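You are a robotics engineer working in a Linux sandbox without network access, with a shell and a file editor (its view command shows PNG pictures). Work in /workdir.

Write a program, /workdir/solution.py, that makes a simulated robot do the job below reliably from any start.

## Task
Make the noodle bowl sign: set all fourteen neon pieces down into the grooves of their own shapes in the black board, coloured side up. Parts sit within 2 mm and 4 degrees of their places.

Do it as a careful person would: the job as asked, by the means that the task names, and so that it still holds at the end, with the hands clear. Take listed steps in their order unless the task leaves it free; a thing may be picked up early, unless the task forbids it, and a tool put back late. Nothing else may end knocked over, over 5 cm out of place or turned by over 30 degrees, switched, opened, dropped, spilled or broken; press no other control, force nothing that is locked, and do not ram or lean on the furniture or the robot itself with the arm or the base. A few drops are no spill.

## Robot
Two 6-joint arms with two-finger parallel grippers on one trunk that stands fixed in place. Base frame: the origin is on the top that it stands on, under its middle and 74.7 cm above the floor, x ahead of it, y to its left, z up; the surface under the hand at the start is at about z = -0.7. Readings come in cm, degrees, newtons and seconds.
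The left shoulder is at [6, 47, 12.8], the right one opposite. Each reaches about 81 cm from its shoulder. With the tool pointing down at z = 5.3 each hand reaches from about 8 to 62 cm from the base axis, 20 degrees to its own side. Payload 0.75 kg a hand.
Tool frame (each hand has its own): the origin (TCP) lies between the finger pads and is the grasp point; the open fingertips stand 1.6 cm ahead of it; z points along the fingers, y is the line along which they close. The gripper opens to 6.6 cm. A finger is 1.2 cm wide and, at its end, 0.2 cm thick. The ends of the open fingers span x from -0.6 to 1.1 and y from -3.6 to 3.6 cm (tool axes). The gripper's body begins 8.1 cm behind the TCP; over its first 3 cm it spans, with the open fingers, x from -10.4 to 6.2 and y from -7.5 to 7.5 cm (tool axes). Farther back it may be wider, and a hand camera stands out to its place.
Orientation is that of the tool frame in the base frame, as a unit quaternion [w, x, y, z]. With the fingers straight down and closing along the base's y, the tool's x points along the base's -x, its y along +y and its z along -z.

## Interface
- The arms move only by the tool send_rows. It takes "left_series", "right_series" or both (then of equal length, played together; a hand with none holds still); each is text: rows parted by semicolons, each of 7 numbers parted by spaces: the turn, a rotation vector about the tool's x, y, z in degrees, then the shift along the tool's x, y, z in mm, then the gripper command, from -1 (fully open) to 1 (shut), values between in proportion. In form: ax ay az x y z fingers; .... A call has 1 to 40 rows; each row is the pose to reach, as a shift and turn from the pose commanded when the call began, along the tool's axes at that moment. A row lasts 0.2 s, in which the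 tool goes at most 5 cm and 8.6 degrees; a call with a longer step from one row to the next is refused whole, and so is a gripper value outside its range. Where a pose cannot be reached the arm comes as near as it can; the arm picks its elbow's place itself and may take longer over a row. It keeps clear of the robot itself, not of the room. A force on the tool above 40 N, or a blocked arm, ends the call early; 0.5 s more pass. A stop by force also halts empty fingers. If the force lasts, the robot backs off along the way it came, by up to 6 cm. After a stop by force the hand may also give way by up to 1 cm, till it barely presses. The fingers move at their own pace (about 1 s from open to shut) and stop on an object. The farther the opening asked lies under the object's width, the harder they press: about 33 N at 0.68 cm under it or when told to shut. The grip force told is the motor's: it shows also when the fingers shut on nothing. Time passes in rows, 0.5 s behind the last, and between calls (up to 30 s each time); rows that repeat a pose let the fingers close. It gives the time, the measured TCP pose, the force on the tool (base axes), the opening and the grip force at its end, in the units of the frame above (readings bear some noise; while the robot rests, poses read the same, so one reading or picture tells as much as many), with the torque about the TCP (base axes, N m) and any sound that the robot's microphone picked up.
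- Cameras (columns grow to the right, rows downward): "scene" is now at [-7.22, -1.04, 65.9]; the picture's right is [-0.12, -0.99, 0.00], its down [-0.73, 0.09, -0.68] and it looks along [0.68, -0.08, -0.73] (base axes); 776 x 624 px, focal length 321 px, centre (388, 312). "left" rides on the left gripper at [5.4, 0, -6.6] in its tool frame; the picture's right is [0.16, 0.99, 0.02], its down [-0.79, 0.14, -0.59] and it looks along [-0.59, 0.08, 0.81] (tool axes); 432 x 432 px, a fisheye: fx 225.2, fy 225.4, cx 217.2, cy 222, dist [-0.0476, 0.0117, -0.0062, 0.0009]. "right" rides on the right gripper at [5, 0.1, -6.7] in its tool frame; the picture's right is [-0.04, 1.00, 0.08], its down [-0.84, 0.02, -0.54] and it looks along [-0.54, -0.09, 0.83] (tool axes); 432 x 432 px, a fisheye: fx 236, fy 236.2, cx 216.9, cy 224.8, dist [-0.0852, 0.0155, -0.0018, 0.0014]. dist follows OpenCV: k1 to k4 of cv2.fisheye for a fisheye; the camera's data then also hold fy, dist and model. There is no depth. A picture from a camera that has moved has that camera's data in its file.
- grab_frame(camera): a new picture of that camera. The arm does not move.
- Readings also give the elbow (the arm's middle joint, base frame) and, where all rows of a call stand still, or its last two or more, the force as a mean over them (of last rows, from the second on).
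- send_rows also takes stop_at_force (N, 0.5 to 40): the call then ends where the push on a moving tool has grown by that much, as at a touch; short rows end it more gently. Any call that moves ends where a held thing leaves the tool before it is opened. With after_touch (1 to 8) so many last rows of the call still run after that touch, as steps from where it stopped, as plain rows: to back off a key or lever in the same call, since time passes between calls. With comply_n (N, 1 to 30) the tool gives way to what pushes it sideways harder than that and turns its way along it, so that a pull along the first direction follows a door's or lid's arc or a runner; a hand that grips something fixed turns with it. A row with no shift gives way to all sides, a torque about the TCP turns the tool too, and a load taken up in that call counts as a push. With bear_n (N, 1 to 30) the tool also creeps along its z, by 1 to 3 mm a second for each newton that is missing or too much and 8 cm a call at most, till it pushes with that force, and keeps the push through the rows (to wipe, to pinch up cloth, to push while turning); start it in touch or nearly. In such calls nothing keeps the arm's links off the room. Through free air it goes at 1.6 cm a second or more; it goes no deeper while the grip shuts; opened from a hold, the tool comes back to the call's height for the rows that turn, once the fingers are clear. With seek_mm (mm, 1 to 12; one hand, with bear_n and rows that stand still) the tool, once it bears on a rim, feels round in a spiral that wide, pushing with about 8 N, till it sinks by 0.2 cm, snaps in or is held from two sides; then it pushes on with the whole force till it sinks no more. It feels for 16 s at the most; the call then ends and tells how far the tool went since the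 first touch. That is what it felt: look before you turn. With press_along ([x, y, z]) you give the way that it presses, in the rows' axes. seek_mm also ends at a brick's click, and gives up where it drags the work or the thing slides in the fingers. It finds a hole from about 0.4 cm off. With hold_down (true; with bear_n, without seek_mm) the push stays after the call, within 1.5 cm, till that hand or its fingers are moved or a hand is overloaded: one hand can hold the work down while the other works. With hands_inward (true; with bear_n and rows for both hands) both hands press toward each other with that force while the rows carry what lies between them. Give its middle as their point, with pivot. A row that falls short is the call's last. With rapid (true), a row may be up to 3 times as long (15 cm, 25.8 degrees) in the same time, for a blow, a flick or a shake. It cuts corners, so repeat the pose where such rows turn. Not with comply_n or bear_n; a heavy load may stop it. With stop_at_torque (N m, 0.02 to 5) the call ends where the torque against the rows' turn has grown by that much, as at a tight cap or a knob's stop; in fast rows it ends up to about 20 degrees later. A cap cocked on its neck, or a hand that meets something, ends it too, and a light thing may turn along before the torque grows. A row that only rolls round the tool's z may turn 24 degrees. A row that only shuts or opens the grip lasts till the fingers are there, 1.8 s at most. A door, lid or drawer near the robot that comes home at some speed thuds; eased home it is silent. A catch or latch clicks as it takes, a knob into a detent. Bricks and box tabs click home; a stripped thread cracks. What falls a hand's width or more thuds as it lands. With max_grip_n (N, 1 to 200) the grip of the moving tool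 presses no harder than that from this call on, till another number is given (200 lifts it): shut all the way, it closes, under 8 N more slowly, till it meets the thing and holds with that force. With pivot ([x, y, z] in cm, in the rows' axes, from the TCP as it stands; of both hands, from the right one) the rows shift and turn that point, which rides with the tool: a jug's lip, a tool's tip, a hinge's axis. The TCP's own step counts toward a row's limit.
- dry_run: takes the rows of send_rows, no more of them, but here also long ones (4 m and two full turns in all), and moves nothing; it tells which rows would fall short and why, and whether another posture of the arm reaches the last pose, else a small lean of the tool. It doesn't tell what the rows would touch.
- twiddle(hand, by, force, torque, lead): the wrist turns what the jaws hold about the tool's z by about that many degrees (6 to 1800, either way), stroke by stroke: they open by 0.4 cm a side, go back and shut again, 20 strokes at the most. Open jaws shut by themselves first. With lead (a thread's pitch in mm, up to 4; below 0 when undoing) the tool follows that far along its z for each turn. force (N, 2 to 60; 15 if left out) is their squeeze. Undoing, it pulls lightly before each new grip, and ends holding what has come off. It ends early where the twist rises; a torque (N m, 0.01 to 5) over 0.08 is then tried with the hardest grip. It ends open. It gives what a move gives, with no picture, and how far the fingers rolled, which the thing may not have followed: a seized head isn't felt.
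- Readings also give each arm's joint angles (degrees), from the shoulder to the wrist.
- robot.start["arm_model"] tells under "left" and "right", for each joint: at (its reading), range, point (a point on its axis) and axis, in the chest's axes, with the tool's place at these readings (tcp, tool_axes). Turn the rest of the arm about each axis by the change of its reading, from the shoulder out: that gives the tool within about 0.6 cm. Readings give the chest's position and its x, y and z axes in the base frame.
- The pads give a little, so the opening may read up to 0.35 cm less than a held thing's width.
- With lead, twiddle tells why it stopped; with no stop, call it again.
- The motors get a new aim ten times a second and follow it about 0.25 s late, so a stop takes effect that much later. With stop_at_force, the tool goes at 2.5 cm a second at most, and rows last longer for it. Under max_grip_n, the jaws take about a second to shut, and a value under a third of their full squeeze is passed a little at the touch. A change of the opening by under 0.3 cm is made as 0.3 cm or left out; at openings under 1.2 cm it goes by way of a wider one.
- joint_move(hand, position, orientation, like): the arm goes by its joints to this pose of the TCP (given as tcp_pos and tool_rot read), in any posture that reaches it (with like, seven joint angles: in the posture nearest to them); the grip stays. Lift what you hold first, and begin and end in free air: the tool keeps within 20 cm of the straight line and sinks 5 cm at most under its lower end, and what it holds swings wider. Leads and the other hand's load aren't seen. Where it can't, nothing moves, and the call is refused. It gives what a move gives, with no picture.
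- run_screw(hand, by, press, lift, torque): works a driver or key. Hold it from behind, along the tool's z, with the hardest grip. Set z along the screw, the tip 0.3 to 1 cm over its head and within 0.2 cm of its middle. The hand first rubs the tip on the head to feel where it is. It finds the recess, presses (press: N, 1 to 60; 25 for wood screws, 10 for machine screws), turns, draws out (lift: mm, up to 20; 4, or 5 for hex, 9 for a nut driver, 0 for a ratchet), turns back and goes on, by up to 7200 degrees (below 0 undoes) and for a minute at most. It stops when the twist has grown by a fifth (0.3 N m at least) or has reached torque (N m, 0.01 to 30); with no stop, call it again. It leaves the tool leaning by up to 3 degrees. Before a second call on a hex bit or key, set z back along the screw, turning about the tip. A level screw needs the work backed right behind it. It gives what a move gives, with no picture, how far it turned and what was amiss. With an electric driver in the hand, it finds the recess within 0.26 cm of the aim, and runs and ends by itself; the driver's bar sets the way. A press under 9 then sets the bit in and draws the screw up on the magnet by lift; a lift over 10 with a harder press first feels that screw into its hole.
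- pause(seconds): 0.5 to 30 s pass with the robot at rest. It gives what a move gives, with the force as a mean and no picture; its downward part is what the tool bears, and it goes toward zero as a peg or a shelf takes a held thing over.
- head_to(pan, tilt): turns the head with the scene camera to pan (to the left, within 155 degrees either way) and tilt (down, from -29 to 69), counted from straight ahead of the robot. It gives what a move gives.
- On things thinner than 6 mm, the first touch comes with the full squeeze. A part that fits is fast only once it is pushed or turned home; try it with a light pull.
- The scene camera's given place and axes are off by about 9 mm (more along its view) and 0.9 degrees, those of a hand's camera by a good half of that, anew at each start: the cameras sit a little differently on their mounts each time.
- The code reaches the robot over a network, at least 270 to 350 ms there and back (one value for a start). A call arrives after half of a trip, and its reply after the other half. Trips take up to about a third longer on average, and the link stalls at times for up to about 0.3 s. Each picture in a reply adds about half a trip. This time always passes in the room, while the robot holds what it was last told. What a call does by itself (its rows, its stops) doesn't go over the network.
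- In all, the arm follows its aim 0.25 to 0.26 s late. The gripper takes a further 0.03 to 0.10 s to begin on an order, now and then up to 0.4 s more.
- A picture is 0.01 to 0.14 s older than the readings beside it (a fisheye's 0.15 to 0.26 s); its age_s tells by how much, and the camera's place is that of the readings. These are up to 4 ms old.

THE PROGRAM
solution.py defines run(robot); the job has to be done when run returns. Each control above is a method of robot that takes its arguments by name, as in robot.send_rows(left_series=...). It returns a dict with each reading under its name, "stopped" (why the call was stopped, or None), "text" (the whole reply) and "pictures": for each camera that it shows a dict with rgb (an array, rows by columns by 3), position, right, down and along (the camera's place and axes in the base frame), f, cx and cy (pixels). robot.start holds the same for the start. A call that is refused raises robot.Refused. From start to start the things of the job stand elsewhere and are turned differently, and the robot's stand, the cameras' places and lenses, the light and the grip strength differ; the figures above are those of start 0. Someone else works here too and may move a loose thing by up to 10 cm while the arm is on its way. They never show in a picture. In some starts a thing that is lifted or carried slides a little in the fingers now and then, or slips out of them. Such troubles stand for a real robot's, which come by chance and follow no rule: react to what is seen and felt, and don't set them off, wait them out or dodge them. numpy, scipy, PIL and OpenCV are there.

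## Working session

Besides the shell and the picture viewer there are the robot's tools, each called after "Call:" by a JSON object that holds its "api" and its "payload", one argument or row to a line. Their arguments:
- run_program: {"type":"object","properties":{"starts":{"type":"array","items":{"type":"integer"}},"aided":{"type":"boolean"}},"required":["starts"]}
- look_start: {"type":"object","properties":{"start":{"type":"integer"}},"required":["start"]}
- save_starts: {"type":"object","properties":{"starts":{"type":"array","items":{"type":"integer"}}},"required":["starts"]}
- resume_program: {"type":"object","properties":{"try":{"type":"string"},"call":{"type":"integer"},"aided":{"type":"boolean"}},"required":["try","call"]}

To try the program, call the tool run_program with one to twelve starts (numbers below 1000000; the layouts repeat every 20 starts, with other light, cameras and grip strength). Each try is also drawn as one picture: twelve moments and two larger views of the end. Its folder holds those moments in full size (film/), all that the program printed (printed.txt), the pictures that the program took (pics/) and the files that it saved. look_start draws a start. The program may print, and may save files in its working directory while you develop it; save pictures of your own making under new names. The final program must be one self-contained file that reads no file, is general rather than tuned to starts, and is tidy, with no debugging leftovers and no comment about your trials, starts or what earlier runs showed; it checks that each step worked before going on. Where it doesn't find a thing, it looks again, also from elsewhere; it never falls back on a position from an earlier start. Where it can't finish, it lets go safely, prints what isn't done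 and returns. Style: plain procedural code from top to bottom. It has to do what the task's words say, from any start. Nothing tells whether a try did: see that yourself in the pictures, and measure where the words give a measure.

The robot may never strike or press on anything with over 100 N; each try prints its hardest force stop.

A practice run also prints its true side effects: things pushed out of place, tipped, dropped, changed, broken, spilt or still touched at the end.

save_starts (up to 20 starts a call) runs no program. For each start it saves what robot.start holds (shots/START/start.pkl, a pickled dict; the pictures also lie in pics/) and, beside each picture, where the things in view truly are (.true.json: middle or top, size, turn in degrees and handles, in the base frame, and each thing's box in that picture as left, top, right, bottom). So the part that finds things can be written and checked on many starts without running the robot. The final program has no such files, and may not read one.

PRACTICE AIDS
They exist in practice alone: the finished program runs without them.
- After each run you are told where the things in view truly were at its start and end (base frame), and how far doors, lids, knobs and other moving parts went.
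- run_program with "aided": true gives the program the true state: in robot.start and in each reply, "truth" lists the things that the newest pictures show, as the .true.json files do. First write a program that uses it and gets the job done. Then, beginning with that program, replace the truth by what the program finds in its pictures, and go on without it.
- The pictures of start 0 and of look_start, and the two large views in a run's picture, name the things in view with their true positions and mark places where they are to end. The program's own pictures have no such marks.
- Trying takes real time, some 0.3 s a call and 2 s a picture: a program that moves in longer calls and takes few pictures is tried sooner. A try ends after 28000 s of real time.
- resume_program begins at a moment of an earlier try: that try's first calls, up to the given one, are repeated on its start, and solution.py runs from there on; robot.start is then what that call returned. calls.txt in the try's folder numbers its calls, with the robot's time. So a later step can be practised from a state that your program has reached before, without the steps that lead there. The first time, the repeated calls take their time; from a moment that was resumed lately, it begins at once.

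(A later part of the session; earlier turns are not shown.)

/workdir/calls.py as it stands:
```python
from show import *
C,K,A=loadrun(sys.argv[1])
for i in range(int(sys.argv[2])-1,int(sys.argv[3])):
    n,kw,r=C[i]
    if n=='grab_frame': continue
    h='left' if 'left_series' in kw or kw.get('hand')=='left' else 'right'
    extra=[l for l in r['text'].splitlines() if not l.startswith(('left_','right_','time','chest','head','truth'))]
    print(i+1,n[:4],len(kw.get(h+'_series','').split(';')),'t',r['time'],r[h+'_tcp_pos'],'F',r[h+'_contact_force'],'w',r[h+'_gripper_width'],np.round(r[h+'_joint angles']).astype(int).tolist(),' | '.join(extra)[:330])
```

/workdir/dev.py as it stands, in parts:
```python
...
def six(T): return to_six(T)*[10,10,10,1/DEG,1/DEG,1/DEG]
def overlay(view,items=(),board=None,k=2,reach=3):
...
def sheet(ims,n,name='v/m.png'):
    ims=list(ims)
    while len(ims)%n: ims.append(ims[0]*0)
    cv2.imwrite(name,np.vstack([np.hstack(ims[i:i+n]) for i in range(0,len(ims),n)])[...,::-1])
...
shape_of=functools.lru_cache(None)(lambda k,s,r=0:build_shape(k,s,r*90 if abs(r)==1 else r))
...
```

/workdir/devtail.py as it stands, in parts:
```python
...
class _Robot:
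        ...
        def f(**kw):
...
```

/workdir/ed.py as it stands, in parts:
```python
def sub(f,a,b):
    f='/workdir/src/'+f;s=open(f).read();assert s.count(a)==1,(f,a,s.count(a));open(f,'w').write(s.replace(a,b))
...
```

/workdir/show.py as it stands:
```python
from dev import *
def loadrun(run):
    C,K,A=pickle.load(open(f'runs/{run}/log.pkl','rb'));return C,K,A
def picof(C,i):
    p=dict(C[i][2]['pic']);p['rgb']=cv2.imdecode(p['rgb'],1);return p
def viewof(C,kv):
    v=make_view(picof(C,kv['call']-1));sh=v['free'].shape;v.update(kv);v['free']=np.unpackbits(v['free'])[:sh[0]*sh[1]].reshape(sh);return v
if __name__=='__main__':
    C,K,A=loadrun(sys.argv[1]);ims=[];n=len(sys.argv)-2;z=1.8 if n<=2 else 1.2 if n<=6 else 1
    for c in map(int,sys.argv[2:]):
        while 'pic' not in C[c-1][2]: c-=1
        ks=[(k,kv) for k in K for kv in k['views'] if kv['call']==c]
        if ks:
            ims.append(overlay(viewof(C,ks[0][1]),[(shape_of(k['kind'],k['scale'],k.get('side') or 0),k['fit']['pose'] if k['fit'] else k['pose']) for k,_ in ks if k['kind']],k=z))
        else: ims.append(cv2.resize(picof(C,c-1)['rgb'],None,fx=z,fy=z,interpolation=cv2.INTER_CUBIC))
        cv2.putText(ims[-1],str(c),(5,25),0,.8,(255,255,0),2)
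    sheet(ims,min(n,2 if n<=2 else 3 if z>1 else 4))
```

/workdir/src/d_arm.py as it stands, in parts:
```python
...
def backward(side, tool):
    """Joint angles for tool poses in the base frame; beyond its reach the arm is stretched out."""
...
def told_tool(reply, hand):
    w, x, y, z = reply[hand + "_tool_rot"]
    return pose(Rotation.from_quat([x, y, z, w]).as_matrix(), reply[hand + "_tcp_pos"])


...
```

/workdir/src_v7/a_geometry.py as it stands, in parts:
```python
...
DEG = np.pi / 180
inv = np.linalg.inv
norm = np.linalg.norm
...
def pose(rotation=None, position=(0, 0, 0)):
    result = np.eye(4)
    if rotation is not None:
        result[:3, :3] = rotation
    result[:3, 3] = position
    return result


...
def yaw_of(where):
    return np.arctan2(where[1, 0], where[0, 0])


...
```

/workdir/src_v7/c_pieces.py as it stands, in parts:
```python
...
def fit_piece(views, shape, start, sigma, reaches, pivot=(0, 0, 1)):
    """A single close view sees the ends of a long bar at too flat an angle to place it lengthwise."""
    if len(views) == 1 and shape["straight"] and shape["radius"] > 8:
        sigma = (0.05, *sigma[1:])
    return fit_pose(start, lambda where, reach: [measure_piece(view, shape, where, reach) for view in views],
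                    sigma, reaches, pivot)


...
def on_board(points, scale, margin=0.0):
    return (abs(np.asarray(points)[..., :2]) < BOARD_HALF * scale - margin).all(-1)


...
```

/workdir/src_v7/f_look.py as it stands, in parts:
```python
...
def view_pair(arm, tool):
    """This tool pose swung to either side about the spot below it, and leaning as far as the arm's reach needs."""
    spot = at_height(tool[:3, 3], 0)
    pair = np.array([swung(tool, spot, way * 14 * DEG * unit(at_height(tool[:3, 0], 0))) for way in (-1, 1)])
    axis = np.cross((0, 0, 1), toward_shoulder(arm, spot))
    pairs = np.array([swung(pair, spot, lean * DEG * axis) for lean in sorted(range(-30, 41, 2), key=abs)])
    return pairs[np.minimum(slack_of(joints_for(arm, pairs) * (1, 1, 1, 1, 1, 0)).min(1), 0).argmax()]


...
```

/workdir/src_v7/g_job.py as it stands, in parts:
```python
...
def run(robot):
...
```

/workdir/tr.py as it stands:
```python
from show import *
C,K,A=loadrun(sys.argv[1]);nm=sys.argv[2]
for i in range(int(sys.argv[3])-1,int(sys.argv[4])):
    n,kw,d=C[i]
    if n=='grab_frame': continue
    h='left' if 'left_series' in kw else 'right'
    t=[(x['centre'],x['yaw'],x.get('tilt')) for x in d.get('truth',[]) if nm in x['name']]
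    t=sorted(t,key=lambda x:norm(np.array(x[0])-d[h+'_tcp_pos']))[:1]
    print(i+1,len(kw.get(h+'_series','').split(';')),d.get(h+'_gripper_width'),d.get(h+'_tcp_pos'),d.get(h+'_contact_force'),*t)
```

View /workdir/v/m.png

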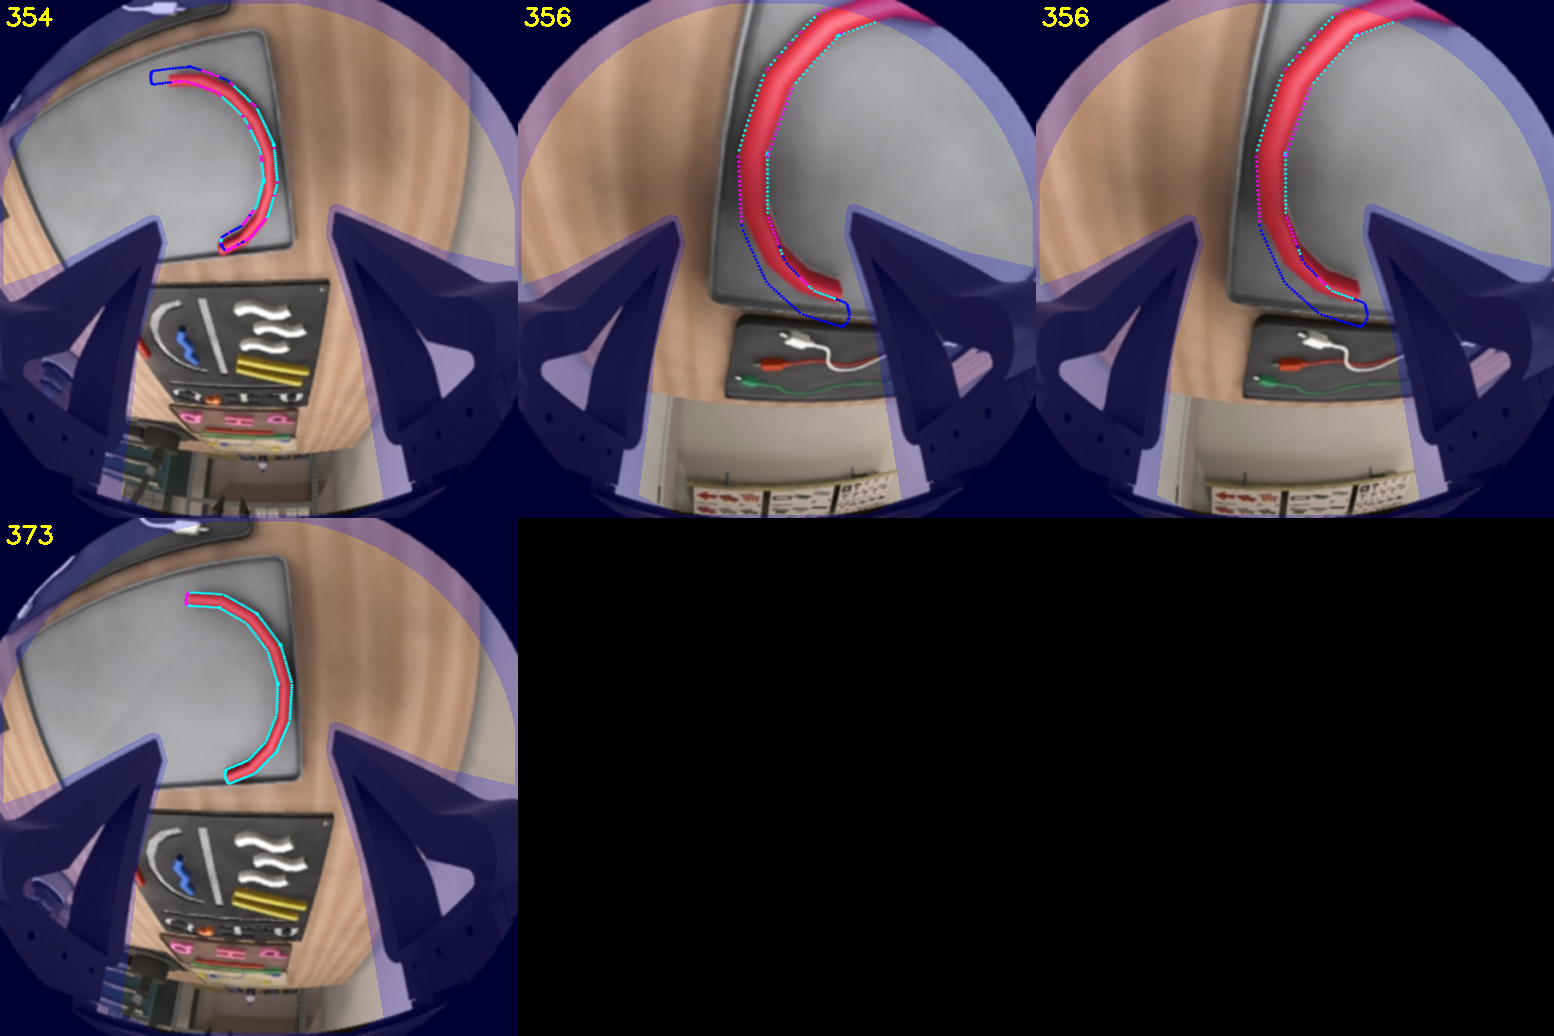

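```bash
cd /workdir && python3 tr.py 029_start203 bowl 349 374; cat > t_x.py <<'E'
from show import *
C,K,A=loadrun('029_start203');ims=[]
for k in K:
    if k['kind']=='bowl arc' and k['call'] in (354,373):
        sh=shape_of(k['kind'],k['scale'],0);print(k['tag'],k['call'],k['fit']['share'],k['pose'][:3,3],yaw_of(k['pose'])/DEG,k['fit']['pose'][:3,3],yaw_of(k['fit']['pose'])/DEG)
        for kv in k['views']:
            v=viewof(C,kv);f=fit_piece([v],sh,k['pose'],(0.6,0.6,0.1,.01,.01,8*DEG),(14,10,8,6,4,3,2,2));print('  ',kv['call'],round(f['share'],2),f['moved']*[10,10,10,57,57,57],C[kv['call']-1][2]['pic'].get('age_s'),kv['joints']/DEG)
            ims.append(overlay(v,[(sh,k['pose'])],k=1.3))
sheet(ims,2)
E
python3 t_x.py; python3 calls.py 029_start203 349 356 | cut -c1-120
```

```text
349 8 6.6 [50.94, 7.44, 11.1] [-11.6, 14.7, -3.4] ([54.3, 33.0, 1.2], 90.0, 0)
351 14 6.6 [48.58, 34.74, 15.75] [7.2, -2.5, 1.0] ([54.3, 33.0, 1.2], 90.0, 0)
353 9 6.6 [56.4, 33.39, 18.52] [-11.0, 2.3, -2.4] ([54.3, 33.0, 1.2], 90.0, 0)
355 34 6.6 [56.72, 35.01, 6.8] [7.4, -0.4, 1.3] ([54.3, 33.0, 1.2], 90.0, 0)
357 3 2.55 [56.69, 34.98, 6.71] [9.7, -2.3, 2.2] ([54.3, 33.0, 1.2], 90.0, 0)
358 4 2.55 [56.66, 34.99, 5.5] [-3.1, 1.0, 2.3] ([54.3, 33.0, 1.2], 90.0, 0)
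359 2 2.55 [56.66, 34.95, 5.28] [-14.8, 4.7, -0.9] ([54.3, 33.0, 1.2], 90.0, 0)
360 2 2.55 [56.67, 34.68, 5.28] [7.8, -2.1, -2.7] ([54.3, 33.0, 1.2], 90.0, 0)
361 2 2.55 [56.73, 34.67, 5.48] [-2.5, 0.7, -4.7] ([54.3, 33.0, 1.2], 90.0, 0)
362 4 2.55 [56.69, 34.74, 4.22] [2.2, -0.7, 4.6] ([54.3, 33.0, 1.2], 90.0, 0)
363 2 2.55 [56.64, 34.86, 3.8] [-15.2, 3.4, -0.9] ([54.3, 33.0, 1.2], 90.0, 0)
364 2 2.55 [56.66, 34.87, 3.66] [16.8, -5.3, -1.4] ([54.3, 33.0, 1.2], 90.0, 0)
365 2 2.55 [56.69, 34.9, 3.9] [5.8, -1.7, -5.0] ([54.3, 33.0, 1.2], 90.0, 0)
366 3 0.0 [56.77, 34.9, 4.0] [11.3, -2.1, -3.8] ([54.3, 33.0, 1.2], 90.0, 0)
367 2 0.0 [56.77, 34.87, 3.95] [8.7, -2.5, 0.5] ([54.3, 33.0, 1.2], 90.0, 0)
368 3 2.5 [56.69, 34.87, 3.85] [11.4, -3.6, 0.6] ([54.5, 33.1, 1.2], 90.0, 0)
369 5 2.5 [56.68, 34.85, 6.32] [1.4, -0.9, -4.7] ([54.5, 33.1, 1.2], 90.0, 0)
370 34 6.6 [48.15, 34.97, 15.71] [7.7, -4.2, 1.9] ([54.5, 33.1, 1.2], 90.0, 0)
372 9 6.6 [55.79, 33.93, 18.02] [9.4, -2.3, 3.9] ([54.5, 33.1, 1.2], 90.0, 0)
374 8 6.6 [57.61, 31.71, 5.93] [5.1, -1.8, 1.5] ([54.5, 33.1, 1.2], 90.0, 0)
piece 354 0.6725490196078432 [-34.66   6.72  -0.74] -173.2438233047819 [-34.79   6.14   0.42] -169.55416553285974
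   352 1.0 [-0.77 -0.12  0.19  0.01  0.11  0.28] 0.195 [ 17.68   4.73 100.25  -4.44  54.92 -80.77]
   354 1.0 [-8.15  5.71 -0.38 -0.    0.11  0.06] 0.18 [ 14.86  47.17  24.3    0.73 115.27 -87.13]
piece 373 0.975095785440613 [-34.79   6.14   0.42] -169.55416553285974 [-34.56   6.84  -0.52] -172.75100921978012
   371 0.9 [-0.27 -1.71 -0.27 -0.1   0.04  0.22] 0.178 [ 20.33   4.94 100.1  -11.45  57.24 -69.86]
   373 0.76 [-2.8  -6.3  -0.42  0.02 -0.05 -3.11] 0.203 [ 15.62  44.29  30.85  -2.54 112.81 -83.86]
349 send 8 t 758.1 [50.94, 7.44, 11.1] F [-11.6, 14.7, -3.4] w 6.6 [50, 50, 0, 37, -26, 86, -101] left joints allow a tu
351 send 14 t 762.9 [48.58, 34.74, 15.75] F [7.2, -2.5, 1.0] w 6.6 [18, 5, 0, 100, -5, 55, -81] left joints allow a turn
353 send 9 t 766.1 [56.4, 33.39, 18.52] F [-11.0, 2.3, -2.4] w 6.6 [15, 47, 0, 24, 1, 115, -87] left joints allow a turn
355 send 34 t 774.8 [56.72, 35.01, 6.8] F [7.4, -0.4, 1.3] w 6.6 [15, 42, 0, 57, -4, 87, 115] left joints allow a turn a
```

View /workdir/v/m.png

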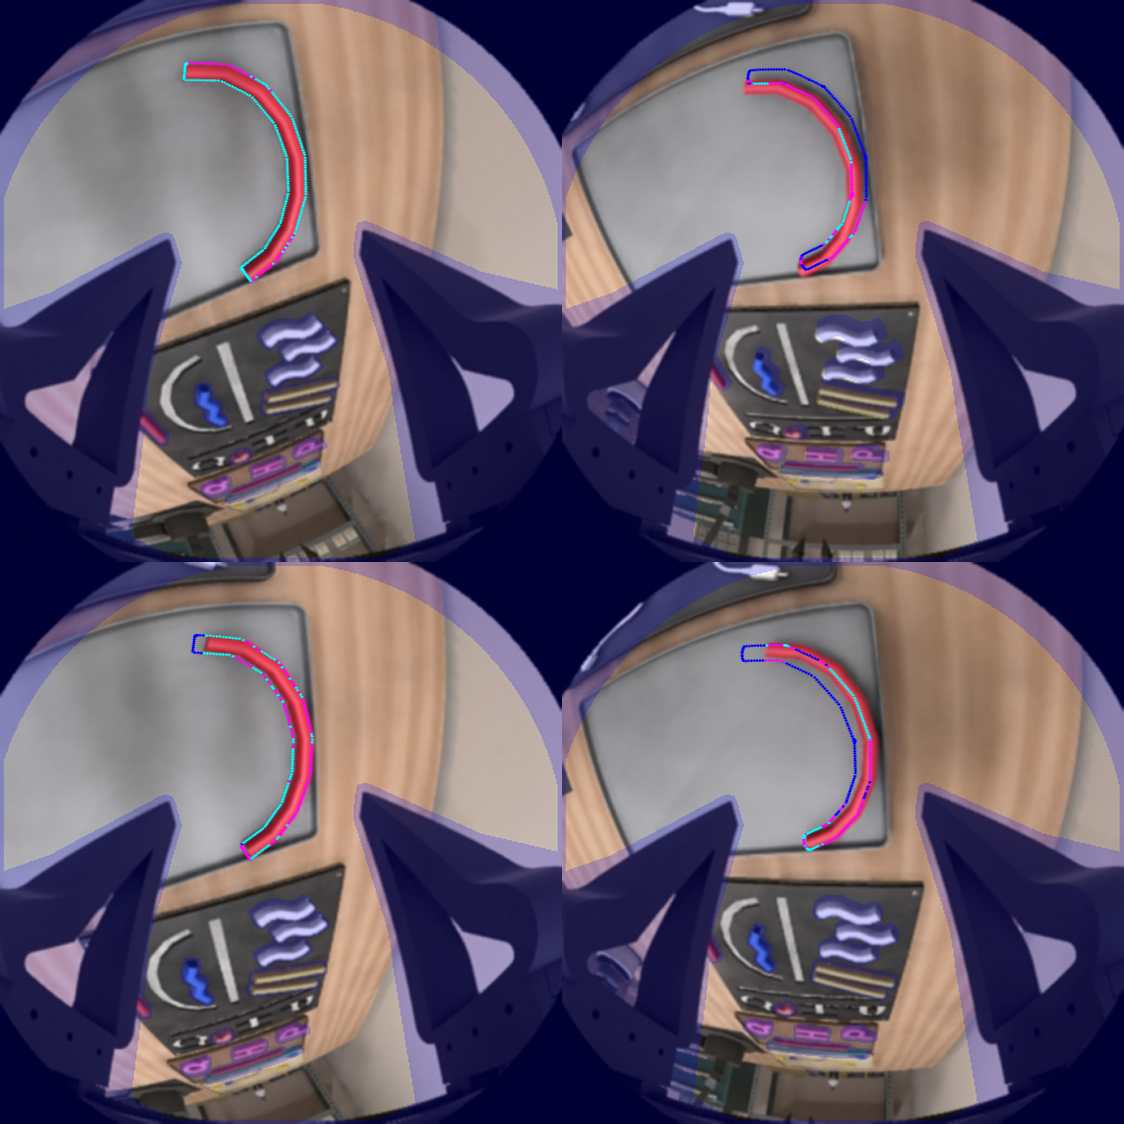

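```bash
cd /workdir && cat > t_creep.py <<'E'
from show import *
R=[]
for d in sorted(sum((glob.glob(f'runs/{a}*') for a in sys.argv[1:]),[])):
    C,K,A=loadrun(d[5:])
    for i in range(1,len(C)):
        n,kw,r=C[i]
        if n=='grab_frame' and kw['camera']!='scene' and C[i-1][0]!='grab_frame':
            h=kw['camera'];a=[a for a in A if a['hand']==h][0];p=r['pic']
            T=pose(Rotation.from_matrix(np.array([p['right'],p['down'],p['along']],float).T).as_matrix(),p['position'])@inv(a['mount'])
            P=told_tool(C[i-1][2],h);e=six(inv(P)@T)
            R.append((round(float(norm(e[:3])),1),round(float(norm(e[3:])),2),d[5:],i+1,(backward(a['side'],T)/DEG).round().tolist(),((backward(a['side'],T)-backward(a['side'],P))/DEG).round(1).tolist()))
R.sort(reverse=True);print(len(R),np.percentile([r[0] for r in R],[50,90,99]));[print(*r) for r in R[:14]];print([r for r in R if r[2]=='029_start203' and r[3] in(354,373)])
E
python3 t_creep.py 028 029
```

```text
3661 [0.4 0.7 1.6]
5.5 0.17 028_start209 39 [65.0, 56.0, 26.0, -3.0, 98.0, -39.0] [-0.0, 0.1, 0.8, 0.0, -0.8, 0.1]
3.8 0.43 029_start212 393 [46.0, 53.0, 41.0, -0.0, 86.0, -98.0] [0.0, 0.5, -0.2, -0.2, 0.1, -0.0]
3.7 0.4 029_start212 85 [46.0, 44.0, 29.0, -20.0, 114.0, 9.0] [0.0, 0.1, 0.6, -0.0, -0.4, -0.1]
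3.4 0.6 028_start200 142 [58.0, 48.0, 52.0, -4.0, 82.0, 146.0] [0.0, 0.3, 0.1, -0.1, 0.2, 0.0]
3.1 0.5 029_start222 331 [57.0, 50.0, 52.0, 16.0, 49.0, 151.0] [0.1, 0.3, -0.1, -0.2, 0.3, 0.2]
2.9 0.55 028_start207 275 [41.0, 49.0, 49.0, 3.0, 69.0, -10.0] [-0.0, 0.2, -0.0, 0.1, 0.3, -0.1]
2.9 0.36 029_start213 76 [68.0, 47.0, 57.0, -20.0, 65.0, -119.0] [-0.0, 0.1, 0.2, -0.1, 0.0, 0.2]
2.8 0.1 029_start218 16 [49.0, 55.0, 27.0, 14.0, 100.0, 134.0] [-0.0, 0.0, 0.5, 0.0, -0.4, -0.2]
2.7 0.11 028_start206 31 [74.0, 52.0, 26.0, -15.0, 104.0, -50.0] [0.0, -0.4, 1.3, 0.0, -0.8, 0.2]
2.6 0.62 029_start203 502 [38.0, 48.0, 50.0, -1.0, 83.0, -132.0] [0.0, 0.5, -0.4, -0.0, 0.6, -0.0]
2.6 0.1 028_start207 37 [61.0, 55.0, 26.0, -15.0, 99.0, -136.0] [-0.0, 0.0, -0.5, 0.0, 0.6, -0.2]
2.5 0.12 029_start215 33 [37.0, 52.0, 30.0, 11.0, 111.0, -104.0] [0.0, 0.4, -1.2, 0.1, 0.9, 0.2]
2.4 0.3 028_start203 692 [37.0, 48.0, 48.0, -0.0, 85.0, -132.0] [-0.0, 0.0, -0.5, 0.1, 0.7, 0.0]
2.3 0.11 029_start212 10 [59.0, 51.0, 27.0, 19.0, 105.0, 45.0] [-0.0, 0.2, -0.0, 0.0, -0.1, -0.1]
[(0.5, 0.1, '029_start203', 354, [15.0, 47.0, 24.0, 1.0, 115.0, -87.0], [-0.0, -0.3, 0.6, 0.0, -0.2, 0.1]), (0.4, 0.16, '029_start203', 373, [16.0, 44.0, 31.0, -3.0, 113.0, -84.0], [0.0, 0.2, -0.3, -0.0, 0.3, 0.0])]
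```

```bash
cd /workdir && cat > t_x2.py <<'E'
from show import *
from multiprocessing import Pool
def one(run):
    C,K,A=loadrun(run);out=[];done=set()
    for k in K:
        if k['tag']=='piece' and k['fit'] and k['call'] not in done and k['pose'] is not None and not on_board(k['pose'][:3,3],k['scale']) and not k['side']:
            done.add(k['call']);J=np.array([kv['joints'] for kv in k['views']])/DEG
            i=J[:,2].argmin()
            out.append((J[i].round().tolist(),round(k['fit']['share'],2),round(float(k['fit']['pose'][2,3]-k['pose'][2,3]),2),run[4:],k['call'],k['kind']))
    return out
with Pool(2) as p: R=sum(p.map(one,[d[5:] for a in sys.argv[1:] for d in sorted(glob.glob(f'runs/{a}*'))]),[])
R.sort(key=lambda r:r[0][2]);[print(*r) for r in R[:22]]
print();[print(*r) for r in R[22:] if abs(r[2])>.35 and r[1]>.6]
C,K,A=loadrun('029_start203');print(C[352][2]['text'][:900])
E
python3 t_x2.py 025 028 029
```

```text
[15.0, 47.0, 24.0, 1.0, 115.0, -87.0] 0.67 1.15 start203 354 bowl arc
[72.0, 55.0, 26.0, -39.0, 90.0, -124.0] 0.99 -0.14 start138 148 letter H
[19.0, 45.0, 27.0, -2.0, 114.0, -111.0] 0.58 -0.07 start138 337 bowl arc
[18.0, 45.0, 27.0, -9.0, 112.0, -96.0] 1.0 0.1 start218 345 bowl arc
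[33.0, 45.0, 27.0, -14.0, 119.0, 6.0] 1.0 0.07 start219 55 long bar
[19.0, 47.0, 28.0, 4.0, 117.0, 91.0] 0.97 0.04 start211 439 bowl arc
[23.0, 46.0, 28.0, 7.0, 115.0, -64.0] 0.99 0.06 start212 516 bowl arc
[25.0, 54.0, 28.0, 8.0, 107.0, -55.0] 0.95 0.08 start219 378 letter P
[11.0, 45.0, 29.0, 7.0, 112.0, 108.0] 0.84 0.51 start123 346 bowl arc
[38.0, 52.0, 29.0, 18.0, 88.0, 139.0] 0.96 -0.01 start139 377 letter P
[31.0, 52.0, 29.0, 12.0, 108.0, 89.0] 0.99 -0.06 start205 322 letter P
[46.0, 44.0, 29.0, -20.0, 114.0, 9.0] 0.84 0.28 start212 85 letter P
[43.0, 56.0, 30.0, 26.0, 60.0, 158.0] 0.96 -0.07 start126 245 letter H
[47.0, 43.0, 30.0, -18.0, 115.0, 33.0] 0.97 0.38 start132 171 chopstick
[52.0, 41.0, 30.0, 6.0, 115.0, 60.0] 0.99 -0.02 start218 425 letter O
[51.0, 41.0, 31.0, -7.0, 116.0, 49.0] 1.0 0.01 start121 174 chopstick
[25.0, 52.0, 31.0, 8.0, 105.0, -54.0] 0.98 0.01 start139 381 letter P
[12.0, 43.0, 31.0, 15.0, 101.0, -7.0] 0.96 0.11 start203 599 letter P
[43.0, 56.0, 31.0, 26.0, 60.0, 159.0] 0.96 -0.09 start206 247 letter H
[16.0, 44.0, 31.0, -3.0, 113.0, -84.0] 0.98 -0.94 start203 373 bowl arc
[12.0, 42.0, 32.0, 13.0, 116.0, -7.0] 1.0 0.14 start139 55 long bar
[21.0, 45.0, 32.0, 11.0, 114.0, 123.0] 0.61 0.18 start201 476 bowl arc

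[24.0, 33.0, 47.0, 0.0, 115.0, 84.0] 0.98 0.78 start212 105 long bar
[10.0, 27.0, 57.0, -11.0, 113.0, -78.0] 0.98 -0.37 start212 81 long bar
[32.0, 18.0, 89.0, -3.0, 86.0, 90.0] 0.93 0.4 start124 458 zigzag
[38.0, -1.0, 95.0, -13.0, 95.0, 42.0] 0.91 -1.54 start138 646 long bar
[21.0, -3.0, 113.0, -13.0, 80.0, 50.0] 0.98 -1.34 start217 308 chopstick
time: 766.1
left_tcp_pos: [56.4, 33.39, 18.52]
left_tool_rot: [-0.044, 0.778, 0.626, -0.039]
left_contact_force: [-11.0, 2.3, -2.4]
left_torque: [0.03, -0.11, 0.1]
left_gripper_width: 6.6
left_gripper_force: 0.0
left_joint angles: [14.9, 47.1, 0.0, 24.5, 0.6, 115.1, -87.2]
left_elbow: [31.1, 40.3, 28.9]
right_tcp_pos: [29.95, -59.37, 22.62]
right_tool_rot: [0.002, 0.739, -0.674, 0.003]
right_contact_force: [4.9, -1.5, 2.8]
right_torque: [0.04, 0.05, -0.1]
right_gripper_width: 6.55
right_gripper_force: 0.1
right_joint angles: [-27.0, -17.1, 0.0, 108.3, -0.4, 88.6, -122.4]
right_elbow: [3.18, -45.59, 43.19]
left joints allow a turn about the tool's z of: [80.0, -260.0]
chest position: [0.02, -0.01, 12.81]
chest axes: [[1.0, 0.0, 0.0], [0.0, 1.0, 0.0], [0.0, 0.0, 1.0]]
head pan, tilt: [-0.1, 52.0]
```

```bash
cd /workdir && python3 - <<'E'
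from ed import *
sub('f_look.py','''* (1, 1, 1, 1, 1, 0)).min(1), 0).argmax()]''','''* (1, 1, 1, 1, 1, 0)).min(1), 5 * DEG).argmax()]''')
E
./mk.sh final && python3 lint.py; grep -n -E 'note\(|keep\(|LAST|#dev|truth|open\(|pickle|watch\(|\bold\b|import ' solution.py; awk 'length>120' solution.py | wc -l; python3 -m pyflakes solution.py 2>&1 | head; python3 -m pycodestyle --max-line-length=120 solution.py 2>&1 | head; grep -n -B3 -A2 '^# -----' solution.py | grep -v '^--$' | cut -c1-70 | head -90; grep -n '^ *# [A-Za-z(]' solution.py | cut -c1-150; sed -n '/^def update_piece/,/^def view_pair/p' solution.py
```

```text
1626 solution.py
unused set()
long []
7:from itertools import product
9:import cv2
10:import numpy as np
11:from scipy.optimize import least_squares
12:from scipy.spatial import Delaunay, cKDTree
13:from scipy.spatial.transform import Rotation
0
python3.13: No module named pyflakes
python3.13: No module named pycodestyle
16-inv = np.linalg.inv
17-norm = np.linalg.norm
18-
19:# ---------------------------------------------------------------- 
20-
21-BOARD_HALF = np.array([19.0, 16.0])
69-    ("accent hook", 13.6, -4.8, 0),
70-]
71-
72:# ---------------------------------------------------------------- 
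73-
74-
138-    points = np.asarray(points, float)
139-    return np.concatenate([points[..., :2], np.broadcast_to(z, poi
140-
141:# ----------------------------------------------------------------
142-
143-
266-    _, x, y, turn = GROOVES[index]
267-    return flat(x * scale, y * scale, -GROOVE_DEPTH * scale, turn 
268-
269:# ----------------------------------------------------------------
270-
271-
342-    grid = np.stack(np.meshgrid(np.arange(low[0], high[0], step), 
343-    return pixels_of(view, at_height(grid, z))
344-
345:# ----------------------------------------------------------------
346-
347-
395-    return {"pose": where, "count": len(offsets), "hits": hits, "s
396-            "certainty": certainty}
397-
398:# ----------------------------------------------------------------
399-
400-
483-    pixels = pixels_of(view, at_height(board["blocks"].mean(1), -0
484-    return np.median(sample(view["rgb"], pixels[is_set(view["free"
485-
486:# ----------------------------------------------------------------
487-
488-# colour: (hue, its tolerance, least saturation)
651-    fits = [confirm_piece(views, *guess) for guess in (guesses if 
652-    return max(filter(None, fits), key=lambda fit: fit["merit"], d
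653-
654:# ----------------------------------------------------------------
655-
656-UPPER_ARM = np.array([5.96, 0, 30.0])
752-    blocks = np.array([a + b for a, b in zip(rings, rings[1:])])
753-    return np.vstack([blocks, blocks * [1, -1, 1]])
754-
755:# ----------------------------------------------------------------
756-
757-
918-    rest = joint_steps(arm, up, over, 3) + joint_steps(arm, over, 
919-    return drive_clear(arm, rise + rest, [arm["opening"]] * len(ri
920-
921:# ----------------------------------------------------------------
922-
923-
955-    errors(best)
956-    return scale + best[0] * scale_sigma
957-
958:# ----------------------------------------------------------------
959-
960-TIP_HEIGHT = 0.85
1150-        return piece["tries"] // 4, 0, resting * (1 + piece["trie
1151-    return (piece["tries"] // 4, 1, -resting * piece["shape"]["ra
1152-            plan["arm"]["parked"], plan["cost"])
1153:# ---------------------------------------------------------------
1154-
1155-# Views of the board for calibration: (ahead, toward the arm's ow
1213-            job["scale"] = solve_models(job["arms"], job["scale"]
1214-    return len(arm["sightings"]) > 5
1215-
1216:# ---------------------------------------------------------------
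1217-
1218-
1396-                    return
1397-                look(job, arm, facing_pose(arm, beside_board(job,
1398-
1399:# ---------------------------------------------------------------
1400-
1401-CARRY_HEIGHT = 2.8
1562-    piece["pose"] = flat(*left[:3, 3], yaw_of(left))
1563-    examine(job, piece, arm, tool_of(arm))
1564-
1565:# ---------------------------------------------------------------
1566-
1567-
29:# The coloured part of a piece's cross-section, as (across, up); a pale strip lies below it.
42:# kind: (colour, whether a half turn leaves it the same, centre lines)
58:# Narrow pieces can fall on their side: (turn in degrees that lays that side along x, height of the middle then).
61:# A bar that topples in a groove stays wedged there, rolled by so many degrees, till a pinch straightens it.
63:# (kind, x, y, turn in degrees) of each groove
204:        # The strip hides the underside of the coloured part.
216:    # Lower edges lie in shade and count for less; on a white piece in its groove they do not show at all.
488:# colour: (hue, its tolerance, least saturation)
663:# How far each joint gives per N cm.
665:# Expected errors of an arm's model: its base, its joints' zeros, its camera's mount, the droop of its wrist.
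961:# How the hand may tilt along a piece, and how far each finger may stand off from it before it grips.
964:# A fallen piece is pinched across its diagonal, with the hand at this angle to its upright. Leaning as far as
965:# it can, the hand then sets it down so nearly upright that it tips onto its sole.
968:# In the tool's frame: where the pads pinch, and the lowest corners of the knuckles, the gripper's body and its camera.
1155:# Views of the board for calibration: (ahead, toward the arm's own side, height, wrist twist, tilt, roll).
1160:# Rounds of views to search for pieces, first beside the board: (ahead, toward the arm's own side, wrist twist).
1335:    # A curved piece also fits fairly well when its model has slid along it.
def update_piece(job, piece, views, aimed):
    """Measure a piece anew if it should show in this pair of views; search them for it if it is not there.

    Views that were not aimed at it can only bear out what is known, or cast doubt on it."""
    shape, where, fit = piece["shape"], piece["pose"], None
    if where is not None:
        if min(judge(view, shape, where)[0] for view in views) < 0.6 or not is_below(views, piece, 0.9):
            return
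        clear = [blank_out(view, others_of(job, piece)) for view in views]
        fit = confirm_any(clear, piece["shapes"], shape, where)
        there = max(judge(view, shape, where)[1] for view in clear) > 0.75 and ending_of(clear, shape, where) >= 0
        if not aimed and (there or piece["groove"] is not None):
            same = fit and fit["shape"] is shape and seat_under(job, piece, fit["pose"])[0] == piece["groove"]
            piece["doubted"] |= not same
            piece["checked"] |= not piece["doubted"]
            return
    # A curved piece also fits fairly well when its model has slid along it.
    if not fit or (fit["share"] < 0.85 and not shape["half_turn"]):
        fit = max(filter(None, (fit, find_piece(job, piece, views))), key=lambda each: each["merit"], default=None)
    if fit:
        record_piece(job, piece, fit)
    elif not aimed:
        piece.update(pose=None, groove=None)


def view_pair(arm, tool):
```

```bash
cd /workdir && echo >> src/e_plan.py && ./mk.sh final && python3 lint.py && cp -r src src_v8 && cp solution.py final_v8.py && md5sum solution.py && sed -n '1150,1156p' solution.py | cut -c1-80
```

```text
1627 solution.py
unused set()
long []
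d89597520c40c4c9cca53375b9128ab6  solution.py
        return piece["tries"] // 4, 0, resting * (1 + piece["tries"]), -piece["p
    return (piece["tries"] // 4, 1, -resting * piece["shape"]["radius"], piece["
            plan["arm"]["parked"], plan["cost"])

# ---------------------------------------------------------------- getting to kn

# Views of the board for calibration: (ahead, toward the arm's own side, height,
```

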